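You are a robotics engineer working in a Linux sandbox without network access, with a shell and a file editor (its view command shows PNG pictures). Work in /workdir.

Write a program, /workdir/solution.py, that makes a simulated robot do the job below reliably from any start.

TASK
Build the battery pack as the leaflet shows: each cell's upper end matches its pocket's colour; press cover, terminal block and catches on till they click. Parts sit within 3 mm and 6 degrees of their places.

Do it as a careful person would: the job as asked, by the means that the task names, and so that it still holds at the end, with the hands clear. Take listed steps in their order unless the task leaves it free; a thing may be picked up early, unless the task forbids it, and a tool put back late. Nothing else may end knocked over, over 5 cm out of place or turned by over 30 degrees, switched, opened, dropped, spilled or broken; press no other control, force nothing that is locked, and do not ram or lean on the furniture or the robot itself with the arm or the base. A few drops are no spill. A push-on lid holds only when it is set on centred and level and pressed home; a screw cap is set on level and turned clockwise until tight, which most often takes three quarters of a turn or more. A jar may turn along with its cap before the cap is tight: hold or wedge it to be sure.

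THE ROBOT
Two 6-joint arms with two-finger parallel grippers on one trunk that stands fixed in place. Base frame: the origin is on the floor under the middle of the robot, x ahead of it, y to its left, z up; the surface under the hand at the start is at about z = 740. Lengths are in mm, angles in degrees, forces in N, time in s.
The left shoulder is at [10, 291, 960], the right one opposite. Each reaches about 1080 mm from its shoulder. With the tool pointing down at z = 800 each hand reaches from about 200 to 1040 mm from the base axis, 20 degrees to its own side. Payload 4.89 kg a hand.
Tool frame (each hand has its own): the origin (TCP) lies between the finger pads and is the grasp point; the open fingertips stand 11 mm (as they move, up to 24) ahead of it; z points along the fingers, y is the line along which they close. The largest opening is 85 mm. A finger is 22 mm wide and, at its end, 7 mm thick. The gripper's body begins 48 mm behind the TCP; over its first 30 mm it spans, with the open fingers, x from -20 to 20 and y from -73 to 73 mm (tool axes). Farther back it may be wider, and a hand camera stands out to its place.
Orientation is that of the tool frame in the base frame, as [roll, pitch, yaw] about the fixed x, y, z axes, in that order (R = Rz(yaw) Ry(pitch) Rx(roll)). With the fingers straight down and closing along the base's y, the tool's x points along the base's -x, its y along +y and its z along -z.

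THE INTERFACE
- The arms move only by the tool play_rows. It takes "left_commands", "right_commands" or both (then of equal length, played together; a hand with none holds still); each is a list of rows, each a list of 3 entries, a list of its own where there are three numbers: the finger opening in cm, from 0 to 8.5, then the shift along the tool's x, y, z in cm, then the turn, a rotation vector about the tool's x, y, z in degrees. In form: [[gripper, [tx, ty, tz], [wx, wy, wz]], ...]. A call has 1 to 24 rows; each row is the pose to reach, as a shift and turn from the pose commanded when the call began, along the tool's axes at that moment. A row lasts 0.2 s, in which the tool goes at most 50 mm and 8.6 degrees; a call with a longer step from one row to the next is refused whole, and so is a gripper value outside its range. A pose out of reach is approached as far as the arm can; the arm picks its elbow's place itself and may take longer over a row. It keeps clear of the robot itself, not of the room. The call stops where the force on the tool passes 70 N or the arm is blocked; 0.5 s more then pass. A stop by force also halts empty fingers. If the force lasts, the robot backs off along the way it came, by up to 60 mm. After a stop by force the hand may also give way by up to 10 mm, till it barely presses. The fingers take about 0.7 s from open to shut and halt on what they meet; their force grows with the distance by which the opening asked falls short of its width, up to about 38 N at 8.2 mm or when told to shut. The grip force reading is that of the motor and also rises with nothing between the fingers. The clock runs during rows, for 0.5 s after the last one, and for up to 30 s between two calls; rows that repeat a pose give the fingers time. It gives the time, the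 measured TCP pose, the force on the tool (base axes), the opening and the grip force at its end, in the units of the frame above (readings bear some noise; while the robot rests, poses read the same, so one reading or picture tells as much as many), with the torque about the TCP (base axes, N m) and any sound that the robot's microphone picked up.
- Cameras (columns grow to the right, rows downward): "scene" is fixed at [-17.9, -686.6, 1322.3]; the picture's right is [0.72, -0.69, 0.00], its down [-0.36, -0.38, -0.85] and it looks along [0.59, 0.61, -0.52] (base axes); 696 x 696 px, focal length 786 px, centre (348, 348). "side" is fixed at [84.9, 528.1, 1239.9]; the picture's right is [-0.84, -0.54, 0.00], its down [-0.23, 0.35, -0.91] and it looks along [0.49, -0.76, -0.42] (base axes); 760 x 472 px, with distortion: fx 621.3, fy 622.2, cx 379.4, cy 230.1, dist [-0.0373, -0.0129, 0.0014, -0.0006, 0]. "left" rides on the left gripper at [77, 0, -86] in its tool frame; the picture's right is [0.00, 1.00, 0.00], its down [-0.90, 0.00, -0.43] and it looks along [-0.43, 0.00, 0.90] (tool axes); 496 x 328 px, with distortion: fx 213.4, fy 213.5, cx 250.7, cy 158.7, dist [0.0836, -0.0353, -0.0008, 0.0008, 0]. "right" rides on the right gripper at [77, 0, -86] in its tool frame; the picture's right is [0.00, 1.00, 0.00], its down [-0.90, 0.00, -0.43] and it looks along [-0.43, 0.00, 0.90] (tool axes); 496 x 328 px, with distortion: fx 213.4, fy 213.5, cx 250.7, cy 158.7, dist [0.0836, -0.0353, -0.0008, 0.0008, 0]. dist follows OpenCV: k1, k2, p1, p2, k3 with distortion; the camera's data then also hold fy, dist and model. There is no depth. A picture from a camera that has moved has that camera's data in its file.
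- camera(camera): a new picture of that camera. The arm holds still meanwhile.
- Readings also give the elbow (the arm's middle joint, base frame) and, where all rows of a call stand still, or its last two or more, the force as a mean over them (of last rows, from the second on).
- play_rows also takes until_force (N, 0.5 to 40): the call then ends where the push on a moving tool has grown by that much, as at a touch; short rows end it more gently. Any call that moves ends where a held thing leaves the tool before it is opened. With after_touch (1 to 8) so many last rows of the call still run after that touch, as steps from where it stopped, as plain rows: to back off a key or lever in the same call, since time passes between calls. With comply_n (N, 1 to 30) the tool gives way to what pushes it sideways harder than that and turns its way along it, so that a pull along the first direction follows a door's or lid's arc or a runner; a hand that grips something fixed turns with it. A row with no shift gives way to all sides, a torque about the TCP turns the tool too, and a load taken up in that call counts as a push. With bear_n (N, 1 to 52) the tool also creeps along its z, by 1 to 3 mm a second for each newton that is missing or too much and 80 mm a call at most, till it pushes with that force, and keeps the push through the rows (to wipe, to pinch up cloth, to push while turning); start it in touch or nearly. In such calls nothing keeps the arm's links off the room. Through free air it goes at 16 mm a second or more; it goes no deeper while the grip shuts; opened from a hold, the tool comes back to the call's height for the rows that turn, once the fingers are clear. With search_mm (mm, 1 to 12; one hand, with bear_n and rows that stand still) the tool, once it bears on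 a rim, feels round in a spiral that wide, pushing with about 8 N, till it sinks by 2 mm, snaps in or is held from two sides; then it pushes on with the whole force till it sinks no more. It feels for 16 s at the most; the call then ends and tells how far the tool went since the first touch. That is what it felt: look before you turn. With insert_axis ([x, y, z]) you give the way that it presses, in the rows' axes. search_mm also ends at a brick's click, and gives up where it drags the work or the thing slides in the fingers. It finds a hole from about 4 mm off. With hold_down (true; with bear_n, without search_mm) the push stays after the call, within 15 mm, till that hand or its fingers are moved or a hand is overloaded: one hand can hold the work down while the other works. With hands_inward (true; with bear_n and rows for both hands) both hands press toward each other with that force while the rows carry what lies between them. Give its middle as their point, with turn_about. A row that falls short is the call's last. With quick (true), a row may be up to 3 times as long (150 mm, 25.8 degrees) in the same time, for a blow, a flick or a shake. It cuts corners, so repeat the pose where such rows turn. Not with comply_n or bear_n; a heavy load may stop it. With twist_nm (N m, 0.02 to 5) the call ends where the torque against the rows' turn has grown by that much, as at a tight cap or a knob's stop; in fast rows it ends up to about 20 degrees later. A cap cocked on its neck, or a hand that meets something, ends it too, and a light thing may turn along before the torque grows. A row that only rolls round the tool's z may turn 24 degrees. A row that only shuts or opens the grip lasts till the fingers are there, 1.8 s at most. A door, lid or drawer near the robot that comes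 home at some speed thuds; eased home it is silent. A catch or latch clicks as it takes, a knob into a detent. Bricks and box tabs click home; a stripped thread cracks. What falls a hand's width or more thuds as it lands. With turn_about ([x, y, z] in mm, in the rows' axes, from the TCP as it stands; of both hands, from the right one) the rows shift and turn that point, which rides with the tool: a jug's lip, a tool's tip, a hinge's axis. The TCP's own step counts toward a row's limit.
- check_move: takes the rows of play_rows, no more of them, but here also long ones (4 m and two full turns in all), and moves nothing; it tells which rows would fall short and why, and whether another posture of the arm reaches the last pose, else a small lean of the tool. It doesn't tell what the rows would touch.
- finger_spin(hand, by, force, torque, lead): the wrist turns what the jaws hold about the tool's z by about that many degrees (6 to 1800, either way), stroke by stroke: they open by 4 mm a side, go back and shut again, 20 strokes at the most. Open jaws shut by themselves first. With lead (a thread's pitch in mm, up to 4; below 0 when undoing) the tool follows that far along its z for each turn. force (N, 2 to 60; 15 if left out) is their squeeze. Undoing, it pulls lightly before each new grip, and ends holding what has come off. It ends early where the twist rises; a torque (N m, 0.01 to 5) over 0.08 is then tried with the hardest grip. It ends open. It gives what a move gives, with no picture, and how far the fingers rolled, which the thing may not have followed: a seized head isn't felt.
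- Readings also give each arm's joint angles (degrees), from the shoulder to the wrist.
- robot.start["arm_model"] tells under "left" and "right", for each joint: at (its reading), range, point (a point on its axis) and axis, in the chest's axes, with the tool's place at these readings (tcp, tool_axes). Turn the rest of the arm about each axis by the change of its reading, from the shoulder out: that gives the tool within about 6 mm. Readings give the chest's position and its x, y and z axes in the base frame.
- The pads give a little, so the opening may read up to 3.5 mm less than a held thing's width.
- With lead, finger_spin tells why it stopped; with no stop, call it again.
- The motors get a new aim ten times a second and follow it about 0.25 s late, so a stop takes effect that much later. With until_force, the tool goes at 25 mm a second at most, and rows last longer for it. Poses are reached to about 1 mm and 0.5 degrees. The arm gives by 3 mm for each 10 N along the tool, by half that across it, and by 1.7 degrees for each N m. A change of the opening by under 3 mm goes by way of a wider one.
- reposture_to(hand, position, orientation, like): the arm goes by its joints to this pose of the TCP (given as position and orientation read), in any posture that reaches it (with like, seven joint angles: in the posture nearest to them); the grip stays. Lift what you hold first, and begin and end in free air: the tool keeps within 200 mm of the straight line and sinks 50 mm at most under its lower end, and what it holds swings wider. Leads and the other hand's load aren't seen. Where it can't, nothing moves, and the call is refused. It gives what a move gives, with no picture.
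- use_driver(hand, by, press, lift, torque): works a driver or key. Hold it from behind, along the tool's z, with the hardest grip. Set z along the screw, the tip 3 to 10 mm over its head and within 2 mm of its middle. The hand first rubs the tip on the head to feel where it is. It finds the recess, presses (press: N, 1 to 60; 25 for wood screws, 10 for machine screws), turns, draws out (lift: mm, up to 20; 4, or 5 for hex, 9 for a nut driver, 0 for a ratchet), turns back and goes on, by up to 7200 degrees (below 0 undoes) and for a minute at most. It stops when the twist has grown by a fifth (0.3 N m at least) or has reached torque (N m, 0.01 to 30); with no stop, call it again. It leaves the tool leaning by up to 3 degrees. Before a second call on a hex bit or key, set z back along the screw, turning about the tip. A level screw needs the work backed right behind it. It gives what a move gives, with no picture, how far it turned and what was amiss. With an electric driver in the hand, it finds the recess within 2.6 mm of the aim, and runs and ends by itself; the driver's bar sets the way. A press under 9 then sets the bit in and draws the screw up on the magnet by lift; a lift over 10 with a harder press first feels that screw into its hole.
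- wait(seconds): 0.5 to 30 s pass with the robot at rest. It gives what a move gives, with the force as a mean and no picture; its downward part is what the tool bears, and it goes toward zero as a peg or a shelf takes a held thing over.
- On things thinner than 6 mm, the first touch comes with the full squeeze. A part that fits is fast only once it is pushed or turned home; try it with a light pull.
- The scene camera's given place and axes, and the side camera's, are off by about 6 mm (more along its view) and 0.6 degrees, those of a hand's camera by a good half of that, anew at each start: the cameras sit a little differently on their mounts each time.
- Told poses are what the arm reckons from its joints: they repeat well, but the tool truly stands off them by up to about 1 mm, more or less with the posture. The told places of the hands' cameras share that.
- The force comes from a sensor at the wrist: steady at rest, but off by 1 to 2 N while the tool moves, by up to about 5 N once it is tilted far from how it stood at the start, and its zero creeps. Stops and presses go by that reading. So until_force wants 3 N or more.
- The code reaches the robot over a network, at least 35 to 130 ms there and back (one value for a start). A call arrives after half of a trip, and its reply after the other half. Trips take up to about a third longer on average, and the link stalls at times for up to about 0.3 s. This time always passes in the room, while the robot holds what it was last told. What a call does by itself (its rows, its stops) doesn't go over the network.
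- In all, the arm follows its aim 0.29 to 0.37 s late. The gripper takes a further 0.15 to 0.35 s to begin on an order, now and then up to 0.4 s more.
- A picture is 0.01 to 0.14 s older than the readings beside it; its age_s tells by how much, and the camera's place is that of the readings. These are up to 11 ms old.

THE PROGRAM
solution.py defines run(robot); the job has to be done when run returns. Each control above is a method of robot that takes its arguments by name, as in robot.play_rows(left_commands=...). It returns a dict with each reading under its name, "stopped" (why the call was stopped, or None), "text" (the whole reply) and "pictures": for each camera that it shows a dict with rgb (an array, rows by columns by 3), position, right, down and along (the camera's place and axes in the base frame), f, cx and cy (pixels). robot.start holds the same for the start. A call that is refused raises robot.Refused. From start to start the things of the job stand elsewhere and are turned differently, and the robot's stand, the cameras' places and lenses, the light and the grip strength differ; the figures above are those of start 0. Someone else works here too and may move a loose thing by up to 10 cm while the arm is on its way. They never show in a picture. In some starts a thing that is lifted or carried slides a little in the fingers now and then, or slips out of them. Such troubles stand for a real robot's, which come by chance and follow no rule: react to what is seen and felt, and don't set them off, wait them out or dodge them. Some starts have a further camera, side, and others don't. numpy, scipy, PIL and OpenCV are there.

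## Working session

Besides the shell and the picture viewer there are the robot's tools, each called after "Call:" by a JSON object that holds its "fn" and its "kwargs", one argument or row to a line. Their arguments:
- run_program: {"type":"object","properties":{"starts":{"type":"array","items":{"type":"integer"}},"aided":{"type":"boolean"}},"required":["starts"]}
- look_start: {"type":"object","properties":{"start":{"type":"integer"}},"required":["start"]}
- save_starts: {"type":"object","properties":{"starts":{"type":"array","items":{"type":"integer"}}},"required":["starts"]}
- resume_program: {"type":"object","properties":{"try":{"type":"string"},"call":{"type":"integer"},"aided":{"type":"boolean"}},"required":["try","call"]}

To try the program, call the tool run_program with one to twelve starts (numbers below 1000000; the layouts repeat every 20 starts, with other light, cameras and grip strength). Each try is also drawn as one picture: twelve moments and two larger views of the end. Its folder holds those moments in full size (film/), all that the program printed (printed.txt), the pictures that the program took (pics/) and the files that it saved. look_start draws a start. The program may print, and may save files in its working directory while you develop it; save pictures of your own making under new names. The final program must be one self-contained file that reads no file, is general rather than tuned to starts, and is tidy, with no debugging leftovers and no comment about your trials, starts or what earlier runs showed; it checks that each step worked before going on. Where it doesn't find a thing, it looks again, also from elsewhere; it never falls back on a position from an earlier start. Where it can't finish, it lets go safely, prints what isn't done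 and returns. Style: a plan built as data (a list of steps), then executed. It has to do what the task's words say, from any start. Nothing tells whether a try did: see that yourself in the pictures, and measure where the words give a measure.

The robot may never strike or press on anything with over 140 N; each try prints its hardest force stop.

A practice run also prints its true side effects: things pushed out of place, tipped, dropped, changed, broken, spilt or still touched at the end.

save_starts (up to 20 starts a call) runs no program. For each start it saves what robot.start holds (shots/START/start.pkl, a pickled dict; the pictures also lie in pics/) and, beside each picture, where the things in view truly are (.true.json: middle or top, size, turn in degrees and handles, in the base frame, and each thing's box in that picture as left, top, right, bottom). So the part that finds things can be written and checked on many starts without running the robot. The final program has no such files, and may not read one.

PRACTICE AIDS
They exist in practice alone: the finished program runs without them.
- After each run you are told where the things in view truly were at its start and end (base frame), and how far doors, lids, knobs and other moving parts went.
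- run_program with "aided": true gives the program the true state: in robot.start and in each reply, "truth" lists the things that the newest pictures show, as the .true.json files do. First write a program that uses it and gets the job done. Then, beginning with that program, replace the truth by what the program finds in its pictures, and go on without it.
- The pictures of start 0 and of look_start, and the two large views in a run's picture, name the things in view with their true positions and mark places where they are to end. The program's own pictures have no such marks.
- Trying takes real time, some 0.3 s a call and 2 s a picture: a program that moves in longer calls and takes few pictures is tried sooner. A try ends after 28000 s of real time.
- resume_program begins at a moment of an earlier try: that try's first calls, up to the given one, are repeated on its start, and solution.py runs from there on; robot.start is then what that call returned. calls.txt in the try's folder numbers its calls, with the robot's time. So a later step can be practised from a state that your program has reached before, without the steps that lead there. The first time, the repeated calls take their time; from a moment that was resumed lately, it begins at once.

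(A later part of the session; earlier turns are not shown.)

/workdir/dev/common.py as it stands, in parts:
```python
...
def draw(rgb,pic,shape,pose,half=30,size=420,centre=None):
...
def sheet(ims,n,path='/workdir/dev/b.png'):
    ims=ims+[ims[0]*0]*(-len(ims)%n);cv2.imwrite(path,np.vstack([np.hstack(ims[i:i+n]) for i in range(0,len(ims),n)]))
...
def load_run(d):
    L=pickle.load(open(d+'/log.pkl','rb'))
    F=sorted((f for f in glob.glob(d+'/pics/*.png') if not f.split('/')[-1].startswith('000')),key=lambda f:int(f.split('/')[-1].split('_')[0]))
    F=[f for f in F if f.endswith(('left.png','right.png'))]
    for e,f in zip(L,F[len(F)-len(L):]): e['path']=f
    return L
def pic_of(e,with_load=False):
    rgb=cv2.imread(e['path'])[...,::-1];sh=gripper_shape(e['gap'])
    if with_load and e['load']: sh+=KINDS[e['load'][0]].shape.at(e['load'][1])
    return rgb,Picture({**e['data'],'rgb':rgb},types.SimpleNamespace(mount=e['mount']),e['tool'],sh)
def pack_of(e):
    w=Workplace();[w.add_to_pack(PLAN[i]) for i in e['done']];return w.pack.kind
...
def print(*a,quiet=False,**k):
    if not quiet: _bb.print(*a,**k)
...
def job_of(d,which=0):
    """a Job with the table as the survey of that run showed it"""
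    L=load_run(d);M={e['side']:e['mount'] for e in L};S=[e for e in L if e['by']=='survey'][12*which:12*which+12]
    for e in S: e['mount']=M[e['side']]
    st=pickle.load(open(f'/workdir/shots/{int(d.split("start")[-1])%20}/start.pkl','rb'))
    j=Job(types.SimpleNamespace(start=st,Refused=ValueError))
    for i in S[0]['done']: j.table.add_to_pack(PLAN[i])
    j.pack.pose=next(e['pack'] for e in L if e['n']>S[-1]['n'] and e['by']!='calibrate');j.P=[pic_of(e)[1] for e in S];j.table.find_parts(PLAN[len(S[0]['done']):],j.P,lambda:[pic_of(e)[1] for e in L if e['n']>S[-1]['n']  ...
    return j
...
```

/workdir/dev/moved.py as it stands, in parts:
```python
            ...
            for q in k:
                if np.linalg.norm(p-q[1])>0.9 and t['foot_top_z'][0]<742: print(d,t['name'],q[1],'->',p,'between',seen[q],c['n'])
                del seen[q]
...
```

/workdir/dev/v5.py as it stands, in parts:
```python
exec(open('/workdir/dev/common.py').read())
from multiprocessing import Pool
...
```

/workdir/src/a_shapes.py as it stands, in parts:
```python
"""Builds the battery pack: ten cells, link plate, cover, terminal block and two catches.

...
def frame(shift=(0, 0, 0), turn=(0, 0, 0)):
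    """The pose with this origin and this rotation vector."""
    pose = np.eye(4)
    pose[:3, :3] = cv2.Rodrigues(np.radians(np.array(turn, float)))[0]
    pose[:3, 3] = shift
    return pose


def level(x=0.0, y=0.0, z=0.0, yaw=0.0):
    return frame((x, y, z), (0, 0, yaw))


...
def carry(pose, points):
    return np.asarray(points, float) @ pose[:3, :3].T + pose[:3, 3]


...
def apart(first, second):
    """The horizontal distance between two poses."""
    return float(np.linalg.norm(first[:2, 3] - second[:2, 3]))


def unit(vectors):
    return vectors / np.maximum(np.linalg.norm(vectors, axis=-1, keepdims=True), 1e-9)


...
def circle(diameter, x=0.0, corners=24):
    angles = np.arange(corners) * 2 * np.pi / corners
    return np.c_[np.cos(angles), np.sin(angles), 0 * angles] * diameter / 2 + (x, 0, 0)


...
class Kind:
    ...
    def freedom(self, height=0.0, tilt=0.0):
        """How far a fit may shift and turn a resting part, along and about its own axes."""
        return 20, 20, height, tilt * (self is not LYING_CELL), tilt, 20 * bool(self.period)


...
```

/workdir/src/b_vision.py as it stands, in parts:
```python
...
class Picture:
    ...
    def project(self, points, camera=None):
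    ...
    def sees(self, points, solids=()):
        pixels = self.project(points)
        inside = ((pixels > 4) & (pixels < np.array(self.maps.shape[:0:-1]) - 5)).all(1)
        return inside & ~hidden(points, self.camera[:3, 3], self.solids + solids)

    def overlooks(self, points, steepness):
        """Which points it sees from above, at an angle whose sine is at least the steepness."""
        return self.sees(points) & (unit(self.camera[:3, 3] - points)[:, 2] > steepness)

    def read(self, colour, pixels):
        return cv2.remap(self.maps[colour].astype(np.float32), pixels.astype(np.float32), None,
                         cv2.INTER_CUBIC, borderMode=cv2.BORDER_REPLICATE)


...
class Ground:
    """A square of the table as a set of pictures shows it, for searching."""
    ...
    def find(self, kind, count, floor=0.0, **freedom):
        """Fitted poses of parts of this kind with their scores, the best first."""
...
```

View /workdir/dev/b.png

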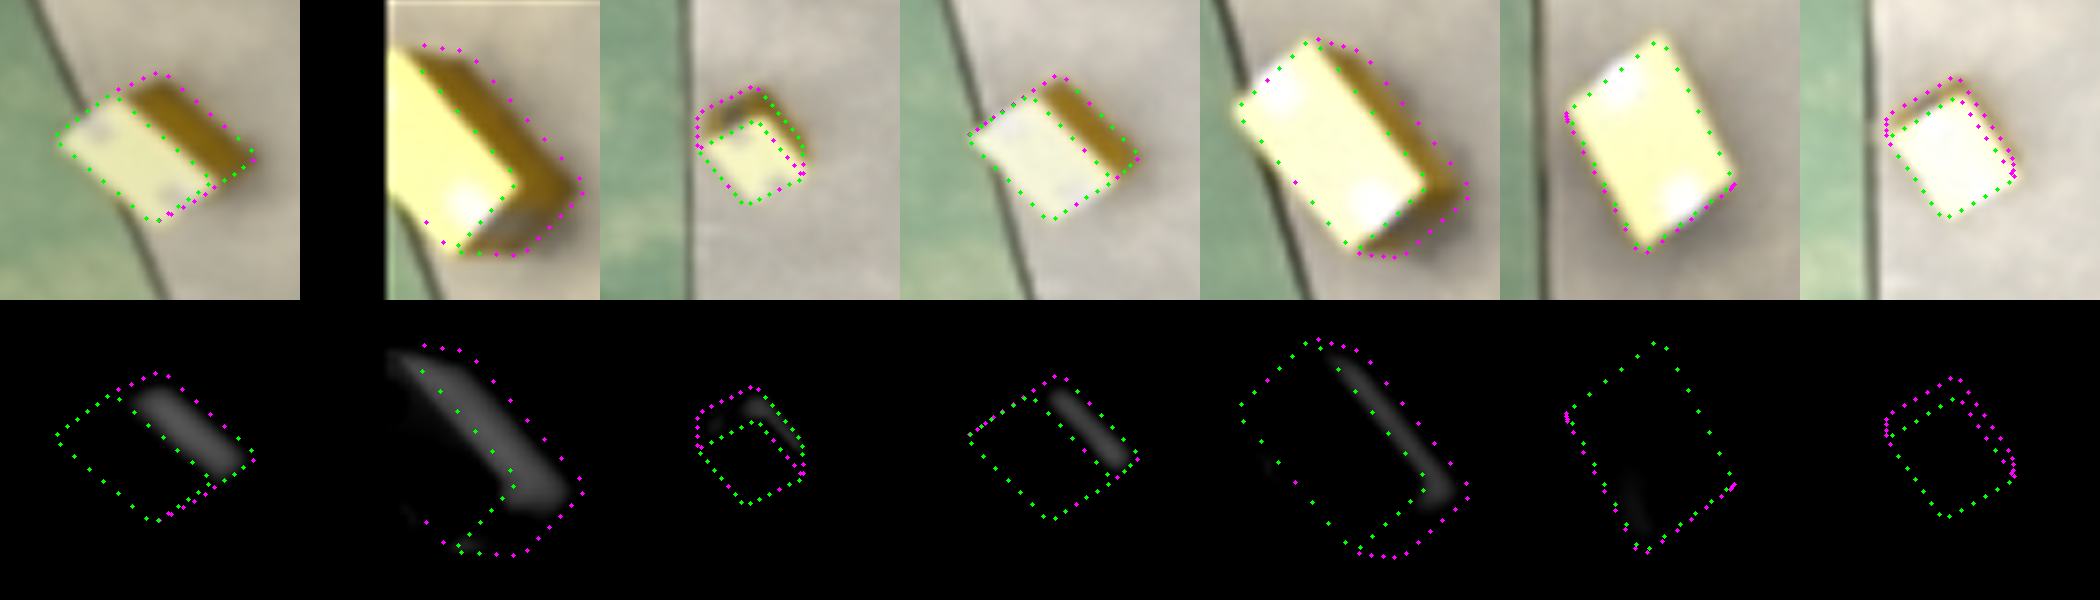

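```bash
cd /workdir && cat > dev/t_yellow.py <<'E'
exec(open('/workdir/dev/common.py').read())
from multiprocessing import Pool
cv2.setNumThreads(1)
def chans(rgb):
    r, g, b = cv2.split(cv2.GaussianBlur(rgb.astype(np.float32), (0, 0), 0.7));m=np.minimum(r,g)
    cast = np.sqrt(np.clip(np.median(((r + 1) / (b + 1))[g >= np.median(g)]) / 1.1, 0.8, 1.5))
    return r / cast, g, b * cast,(r/cast+g+b*cast)/3,m
V=[lambda r,g,b,l,m:np.minimum(r,g)-b-.7*abs(r-g)-.25*l,
   lambda r,g,b,l,m:np.minimum(r,g)-b-.7*abs(r-g),
   lambda r,g,b,l,m:np.minimum(r,g)-b-.4*abs(r-g)-.1*l,
   lambda r,g,b,l,m:np.minimum(r,g)-b-.4*abs(r-g)-.1*l+np.maximum(m-205,0),
   lambda r,g,b,l,m:np.minimum(r,g)-b-.3*abs(r-g)-.25*l+1.5*np.maximum(m-195,0),
   lambda r,g,b,l,m:np.maximum(np.minimum(r,g)-b-.3*abs(r-g)-.25*l,m-205),
   ]
def one(d):
    L=load_run(d);M={e['side']:e['mount'] for e in (load_run('runs/012_start8') if '013_start8' in d else L)}
    S=[e for e in L if e['by']=='survey'][:12]
    A={(t['name'],*t['centre']):t for e in S for t in e['truth']}.values()
    T=[t for t in A if 'terminal' in t['name']][0]
    for e in S:e['mount']=M[e['side']]
    P=[pic_of(e) for e in S];out=[];Ch=[chans(r) for r,p in P]
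    near=lambda e:[t for t in e['truth'] or [] if 'terminal' in t['name'] and np.hypot(*(np.array(t['centre'][:2])-e['tool'][:2,3]))<(25 if e['by']!='look_round' else 75) and t['tilt']<2 and e['tool'][2,3]-t['centre'][2]>25]
    Cl=[(pic_of(e),near(e)[0]) for e in L if e['by'] not in('survey','calibrate') and not e['load'] and near(e)]
    for f in V:
        for (r,p),c in zip(P,Ch): p.maps[YELLOW]=np.maximum(f(*c),0)
        g=Ground([p[1] for p in P],(580,0),500);F=[x for k in TERMINALS[:3] for x in g.find(k,7)]
        tr=max([s for p,s in F if np.hypot(*(p[:2,3]-T['centre'][:2]))<3],default=0)
        fa=max([s for p,s in F if min(np.hypot(*(p[:2,3]-t['centre'][:2])) for t in A)>16],default=0)
        cs=[]
        for (r,p),t in Cl:
            p.maps[YELLOW]=np.maximum(f(*chans(r)),0);t0=level(*t['centre'][:2],t['foot_top_z'][0],t['yaw']);q,s=fit(TERMINAL.shape,t0,[p],TERMINAL.freedom());cs.append((s,apart(q,t0)))
        out.append((tr,fa,min([c[0] for c in cs],default=np.nan),max([c[1] for c in cs],default=np.nan)))
    return out
D=[d for d in sorted(glob.glob('runs/009_*')+glob.glob('runs/01[23]_*'))]
with Pool(2) as p: R=np.array(p.map(one,D))
for d,r in zip(D,R): print(d[5:].ljust(12),' | '.join('%.2f %.2f %.2f'%tuple(x[:3]) for x in r))
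print('min true',R[...,0].min(0).round(2),'max false',R[...,1].max(0).round(2),'min close',np.nanmin(R[...,2],0).round(2),'err',np.nanmean(R[...,3],0).round(2))
E
time OMP_NUM_THREADS=1 python3 dev/t_yellow.py
```

```text
009_start1   0.66 0.26 0.78 | 0.77 0.56 0.92 | 0.85 0.52 0.90 | 0.79 0.51 0.90 | 0.71 0.47 0.82 | 0.74 0.45 0.80
009_start17  0.83 0.28 0.80 | 0.89 0.65 0.90 | 0.93 0.45 0.87 | 0.93 0.45 0.87 | 0.88 0.40 0.83 | 0.88 0.28 0.83
009_start18  0.82 0.23 nan | 0.88 0.54 nan | 0.89 0.43 nan | 0.89 0.43 nan | 0.82 0.35 nan | 0.85 0.32 nan
009_start3   0.62 0.18 nan | 0.69 0.44 nan | 0.72 0.39 nan | 0.77 0.47 nan | 0.64 0.33 nan | 0.72 0.35 nan
009_start4   0.72 0.27 0.73 | 0.79 0.74 0.82 | 0.86 0.55 0.82 | 0.80 0.57 0.82 | 0.75 0.56 0.82 | 0.82 0.49 0.82
009_start5   0.74 0.36 0.77 | 0.84 0.68 0.80 | 0.89 0.53 0.80 | 0.83 0.64 0.80 | 0.76 0.58 0.80 | 0.84 0.46 0.80
009_start6   0.69 0.26 0.70 | 0.83 0.58 0.80 | 0.87 0.38 0.82 | 0.83 0.38 0.83 | 0.68 0.36 0.78 | 0.78 0.36 0.78
009_start7   0.70 0.31 nan | 0.71 0.64 nan | 0.74 0.54 nan | 0.74 0.46 nan | 0.73 0.56 nan | 0.75 0.52 nan
009_start8   0.47 0.36 0.73 | 0.75 0.46 0.85 | 0.73 0.45 0.85 | 0.85 0.45 0.85 | 0.72 0.37 0.78 | 0.74 0.41 0.75
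009_start9   0.80 0.29 0.80 | 0.88 0.71 0.92 | 0.89 0.45 0.90 | 0.90 0.45 0.90 | 0.81 0.49 0.88 | 0.84 0.28 0.88
012_start10  0.79 0.27 0.82 | 0.83 0.62 0.88 | 0.81 0.51 0.88 | 0.81 0.57 0.88 | 0.74 0.54 0.85 | 0.80 0.50 0.85
012_start11  0.85 0.23 0.70 | 0.82 0.56 0.88 | 0.91 0.53 0.90 | 0.89 0.54 0.90 | 0.81 0.31 0.75 | 0.89 0.37 0.75
012_start12  0.75 0.35 0.80 | 0.87 0.58 0.92 | 0.89 0.46 0.87 | 0.88 0.47 0.87 | 0.79 0.46 0.83 | 0.83 0.49 0.83
012_start13  0.81 0.30 0.78 | 0.85 0.47 0.85 | 0.86 0.37 0.87 | 0.86 0.37 0.85 | 0.82 0.36 0.80 | 0.85 0.36 0.88
012_start18  0.66 0.23 0.83 | 0.72 0.50 0.88 | 0.71 0.41 0.90 | 0.71 0.43 0.90 | 0.70 0.38 0.85 | 0.72 0.32 0.85
012_start3   0.74 0.25 0.83 | 0.86 0.57 0.88 | 0.85 0.61 0.90 | 0.83 0.55 0.90 | 0.70 0.41 0.83 | 0.83 0.36 0.88
012_start5   0.69 0.27 0.73 | 0.82 0.65 0.78 | 0.84 0.57 0.82 | 0.86 0.59 0.68 | 0.78 0.55 0.72 | 0.81 0.52 0.83
012_start8   0.40 0.54 nan | 0.65 0.66 nan | 0.58 0.60 nan | 0.71 0.62 nan | 0.60 0.52 nan | 0.60 0.54 nan
013_start10  0.79 0.27 0.70 | 0.80 0.60 0.72 | 0.80 0.62 0.73 | 0.77 0.53 0.73 | 0.72 0.50 0.73 | 0.80 0.45 0.73
013_start14  0.70 0.25 0.65 | 0.78 0.53 0.67 | 0.84 0.42 0.78 | 0.82 0.52 0.70 | 0.72 0.45 0.62 | 0.74 0.27 0.73
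013_start15  0.81 0.36 nan | 0.88 0.47 nan | 0.89 0.47 nan | 0.89 0.51 nan | 0.81 0.56 nan | 0.86 0.49 nan
013_start16  0.83 0.27 nan | 0.82 0.61 nan | 0.89 0.52 nan | 0.82 0.53 nan | 0.82 0.56 nan | 0.88 0.38 nan
013_start19  0.69 0.27 nan | 0.82 0.66 nan | 0.85 0.45 nan | 0.82 0.53 nan | 0.73 0.62 nan | 0.77 0.62 nan
013_start8   0.42 0.41 nan | 0.65 0.48 nan | 0.64 0.48 nan | 0.76 0.48 nan | 0.65 0.37 nan | 0.63 0.44 nan
min true [0.4  0.65 0.58 0.71 0.6  0.6 ] max false [0.54 0.74 0.62 0.64 0.62 0.62] min close [0.65 0.67 0.73 0.68 0.62 0.73] err [0.81 0.77 0.77 0.76 0.8  0.79]
real	5m44.744s
user	11m9.573s
sys	0m4.044s
```

```bash
cd /workdir && cat > dev/slips.py <<'E'
import pickle,numpy as np,glob,re,sys
for d in sys.argv[1:]:
    C=pickle.load(open(d+'/calls.pkl','rb'));prev=''
    for l in open(d+'/log.txt'):
        if 'slipped' in l and 'DROP' not in prev:
            n=int(l.split()[0]);c=C[n-1];s='left' if 'left_commands' in c['kw'] else 'right'
            g=[x for x in C[:n] if 'close_on' in x['by']][-1];p=[x for x in C[:n-1] if x['name']=='play_rows'][-1]
            print(d[5:],n,l.split('the ')[1][:14],c['by'][-4:-1],'t',round(p['time']-g['time'],1),round(c['time']-g['time'],1),'moved',(np.array(c[s+'_position'])-g[s+'_position']).round())
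        if '>' not in l: prev=l
E
python3 dev/slips.py runs/009* runs/012*
cat > /tmp/a.py <<'E'
exec(open('/workdir/dev/common.py').read())
ims=[]
for d in ('013_start16','013_start19'):
    L=load_run('runs/'+d);S=[e for e in L if e['by']=='survey'][-12:]
    T=[t for e in S for t in e['truth'] if 'cover' in t['name']][0];print(T)
    k=0
    for e in S:
        r,p=pic_of(e)
        if p.overlooks(np.array([T['centre']]),.75)[0] and k<4:
            k+=1;ims.append(draw(r,p,pack_of(e).shape,e['pack'],70,380,p.project(np.array([T['centre']]))[0]))
sheet(ims,4)
E
python3 /tmp/a.py
```

```text
009_start1 271 cover slipped  ['line_up', 'travel', 'move'] t 1.2 3.6 moved [-51.  83.  90.]
009_start1 310 cover slipped  ['line_up', 'travel', 'move'] t 1.3 3.5 moved [-52.  79.  90.]
009_start3 94 cell, blue end ['line_up', 'travel', 'move'] t 1.4 4.3 moved [-126. -174.   89.]
009_start3 224 cell, red end  ['line_up', 'travel', 'move'] t 1.3 3.8 moved [  5. -13.  91.]
009_start3 311 cell, red end  ['line_up', 'travel', 'move'] t 1.4 4.2 moved [  -9. -174.   91.]
009_start5 396 catch slipped  ['attempt', 'set_down', 'feel'] t 9.0 13.0 moved [-125.   28.   47.]
009_start9 193 cell, red end  ['hand_over', 'travel', 'move'] t 1.3 4.5 moved [-17. -68. 262.]
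012_start12 232 cell, red end  ['install', 'travel', 'move'] t 1.3 3.4 moved [ -7. -41.  89.]
012_start5 92 cell, blue end ['attempt', 'take', 'move'] t 0.0 1.6 moved [ 0. -1. 12.]
012_start5 228 cell, red end  ['install', 'travel', 'move'] t 1.3 4.2 moved [-83. 172.  90.]
{'name': 'battery cover', 'centre': [479.0, -154.0, 768.0], 'size': [134.0, 55.0, 74.0], 'yaw': 178.0, 'tilt': 90, 'foot_top_z': [740.0, 795.0]}
{'name': 'battery cover', 'centre': [309.0, -16.0, 768.0], 'size': [134.0, 55.0, 74.0], 'yaw': 103.0, 'tilt': 89, 'foot_top_z': [740.0, 797.0]}
```

View /workdir/dev/b.png

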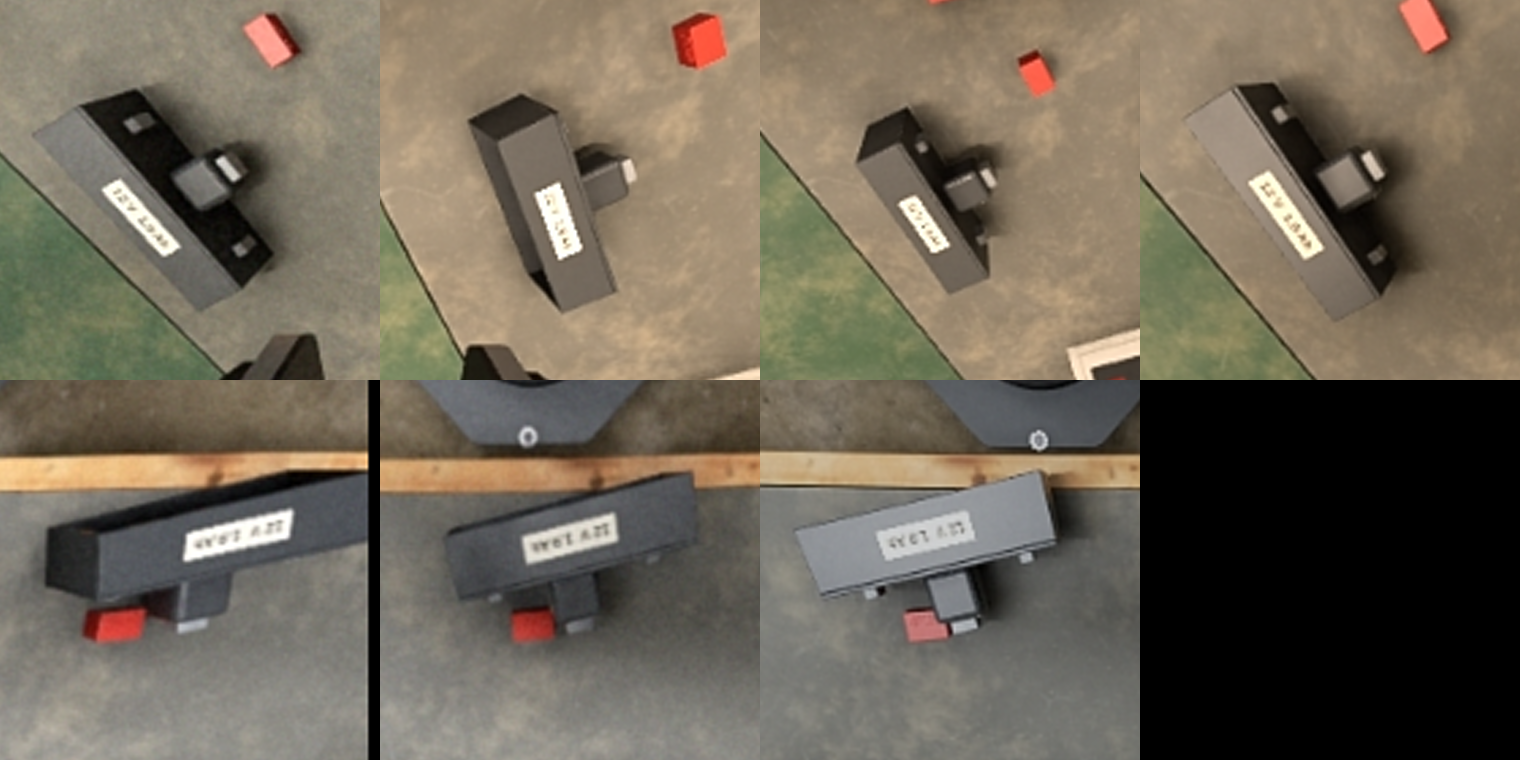

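```bash
cd /workdir && cat > /tmp/a.py <<'E'
exec(open('/workdir/dev/common.py').read())
def rect(r,p,F,w=80,h=50,k=3):
    u,v=np.meshgrid(np.arange(-w,w,1/k),np.arange(-h,h,1/k));P=carry(F,np.c_[u.ravel(),-v.ravel(),0*u.ravel()])
    im=cv2.remap(r[...,::-1].copy(),p.project(P).reshape(*u.shape,2).astype(np.float32),None,cv2.INTER_CUBIC)
    for x in range(-70,71,10):
        for y in range(-40,41,10): cv2.circle(im,((x+w)*k,(y+h)*k),1,(0,0,255) if x and y else (255,0,0),-1)
    return im
ims=[]
L=load_run('runs/013_start16');S=[e for e in L if e['by']=='survey'][-12:]
for e in S:
    r,p=pic_of(e)
    if p.overlooks(np.array([[479,-154,768.]]),.75)[0] and len(ims)<3: ims.append(rect(r,p,level(479,-154,795.2,178)))
for d in ('012_start10','012_start11','012_start13'):
    L=load_run('runs/'+d);M={e['side']:e['mount'] for e in L};S=[e for e in L if e['truth'] and len(e['done'])<11]
    T=[t for e in S for t in e['truth'] if 'cover' in t['name']][0]
    for y in (0,180):
        F=level(*T['centre'],T['yaw']+y)@frame((0,-27.6,0),(90,0,0));best=[]
        for e in S:
            e['mount']=M[e['side']];c=(e['tool']@e['mount'])[:3,3]-F[:3,3]
            if any('cover' in t['name'] and t['centre']==T['centre'] for t in e['truth']): best.append((unit(c)@F[:3,2]/np.linalg.norm(c),e['n'],e))
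        for _,_,e in sorted(best)[::-1]:
            r,p=pic_of(e)
            if p.sees(F[None,:3,3])[0]:break
        ims.append(rect(r,p,F))
sheet(ims,3)
E
python3 /tmp/a.py
```

```text
(no output)
```

View /workdir/dev/b.png

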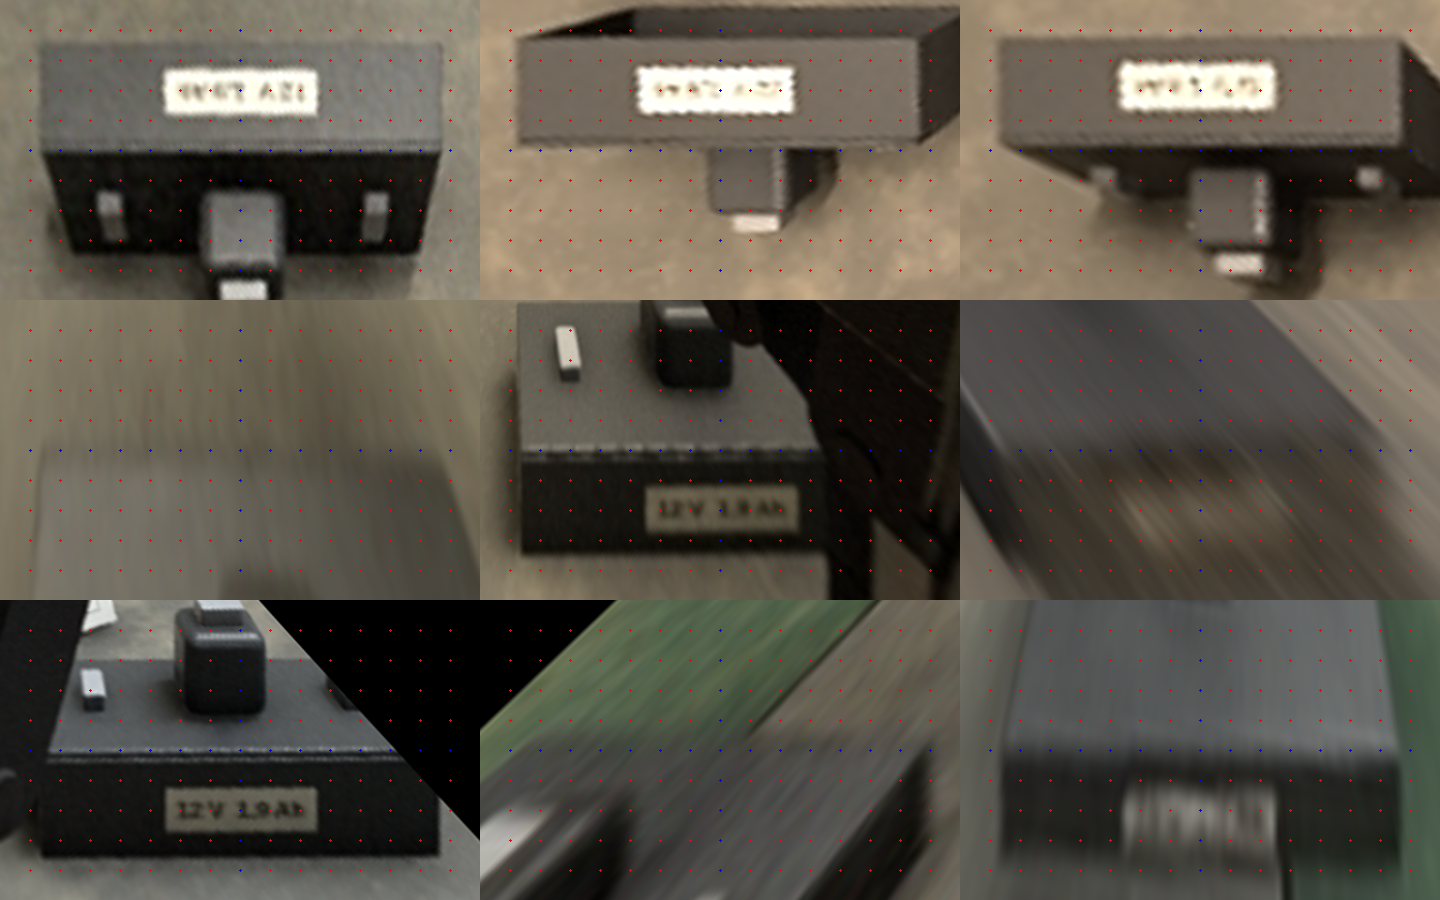

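```bash
cd /workdir && cat > /tmp/a.py <<'E'
import pickle,numpy as np,glob
for d,n in (('012_start11',362),('012_start12',489),('012_start18',406),('012_start3',355),('012_start5',466)):
    C=pickle.load(open(f'runs/{d}/calls.pkl','rb'));print(d)
    for c in C[n-2:n+2]:
        s='left' if 'left_commands' in c['kw'] else 'right'
        print('  ',c['n'],c['by'][-2],c['time'],c[s+'_position'],c[s+'_ft_force'],c[s+'_ft_torque'],c[s+'_finger_gap'],c.get('heard'),c['kw'].get('search_mm'))
E
python3 /tmp/a.py; grep -h "down .* 1$" runs/012*/log.txt | awk '{print $(NF-1)}' | tr '\n' ' '
```

```text
012_start11
   361 feel 655.2 [294.1, -87.1, 867.0] [0.6, -0.2, -0.1] [0.02, 0.09, 0.0] 28.1 None None
   362 press 657.2 [294.2, -87.4, 862.6] [0.4, -1.1, 0.7] [0.09, 0.07, -0.01] 28.1 snap 3
   363 press 658.1 [294.3, -87.6, 864.4] [0.8, -0.6, -6.7] [0.08, 0.1, -0.01] 28.1 None None
   364 set_fingers 660.3 [294.3, -87.7, 864.6] [0.5, -0.6, -0.4] [0.09, 0.05, 0.02] 35.5 None None
012_start12
   488 feel 933.7 [472.7, -71.2, 837.9] [1.5, -1.0, 0.8] [0.06, 0.04, 0.0] 25.9 None None
   489 press 935.7 [473.1, -71.4, 833.4] [1.1, -0.7, 2.4] [0.05, 0.1, 0.0] 25.9 snap 3
   490 press 936.7 [472.7, -71.3, 835.2] [1.3, -0.2, -5.4] [0.0, 0.42, -0.02] 25.9 None None
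   491 set_fingers 939.3 [472.9, -71.1, 835.0] [0.3, 0.4, 0.6] [-0.07, 0.02, -0.01] 33.6 None None
012_start18
   405 feel 720.5 [317.0, 332.4, 865.8] [-1.3, -2.0, 0.2] [0.11, -0.03, 0.01] 22.1 None None
   406 press 722.4 [316.9, 332.1, 861.7] [-0.9, -0.5, 1.8] [0.07, -0.08, -0.03] 22.1 snap 3
   407 press 723.4 [316.8, 332.0, 863.3] [-1.0, -0.2, -5.6] [0.03, -0.14, 0.0] 22.1 None None
   408 set_fingers 725.5 [316.8, 332.2, 863.9] [-0.2, -1.3, 1.0] [0.18, -0.04, 0.01] 29.2 None None
012_start3
   354 feel 624.0 [381.8, -80.4, 866.3] [0.7, 0.5, -0.9] [0.03, 0.09, 0.01] 22.1 None None
   355 press 626.0 [381.9, -80.8, 862.0] [0.3, 1.0, 1.0] [-0.02, 0.09, 0.01] 22.1 snap 3
   356 press 626.9 [381.6, -80.7, 863.8] [0.5, 0.0, -7.4] [0.0, 0.05, 0.0] 22.1 None None
   357 set_fingers 629.0 [381.7, -80.7, 864.3] [0.3, -0.1, -0.3] [0.01, 0.04, 0.01] 29.7 None None
012_start5
   465 feel 905.5 [385.7, 94.2, 833.9] [0.1, -0.2, 1.1] [0.03, 0.0, 0.0] 25.9 None None
   466 press 907.5 [386.1, 94.3, 832.5] [-2.6, 0.8, 14.5] [0.14, -0.05, -0.03] 25.9 snap, pop None
   467 press 908.5 [385.9, 94.6, 832.6] [0.6, -0.8, 2.9] [-0.04, -0.1, -0.01] 25.9 None None
   468 set_fingers 910.0 [385.9, 94.6, 832.6] [0.4, 0.2, 0.4] [-0.02, 0.04, -0.01] 33.6 None None
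0.2] -0.3] -0.6] 0.1] 0.2] ] -0.7] 0.1] -0.7] -0.8] 0.4] -1.3] ] 0.2] 0.5] 0.5] -0.9] 1.9] -0.9] -1.3] 0.1] -0.9] -0.5] 
```

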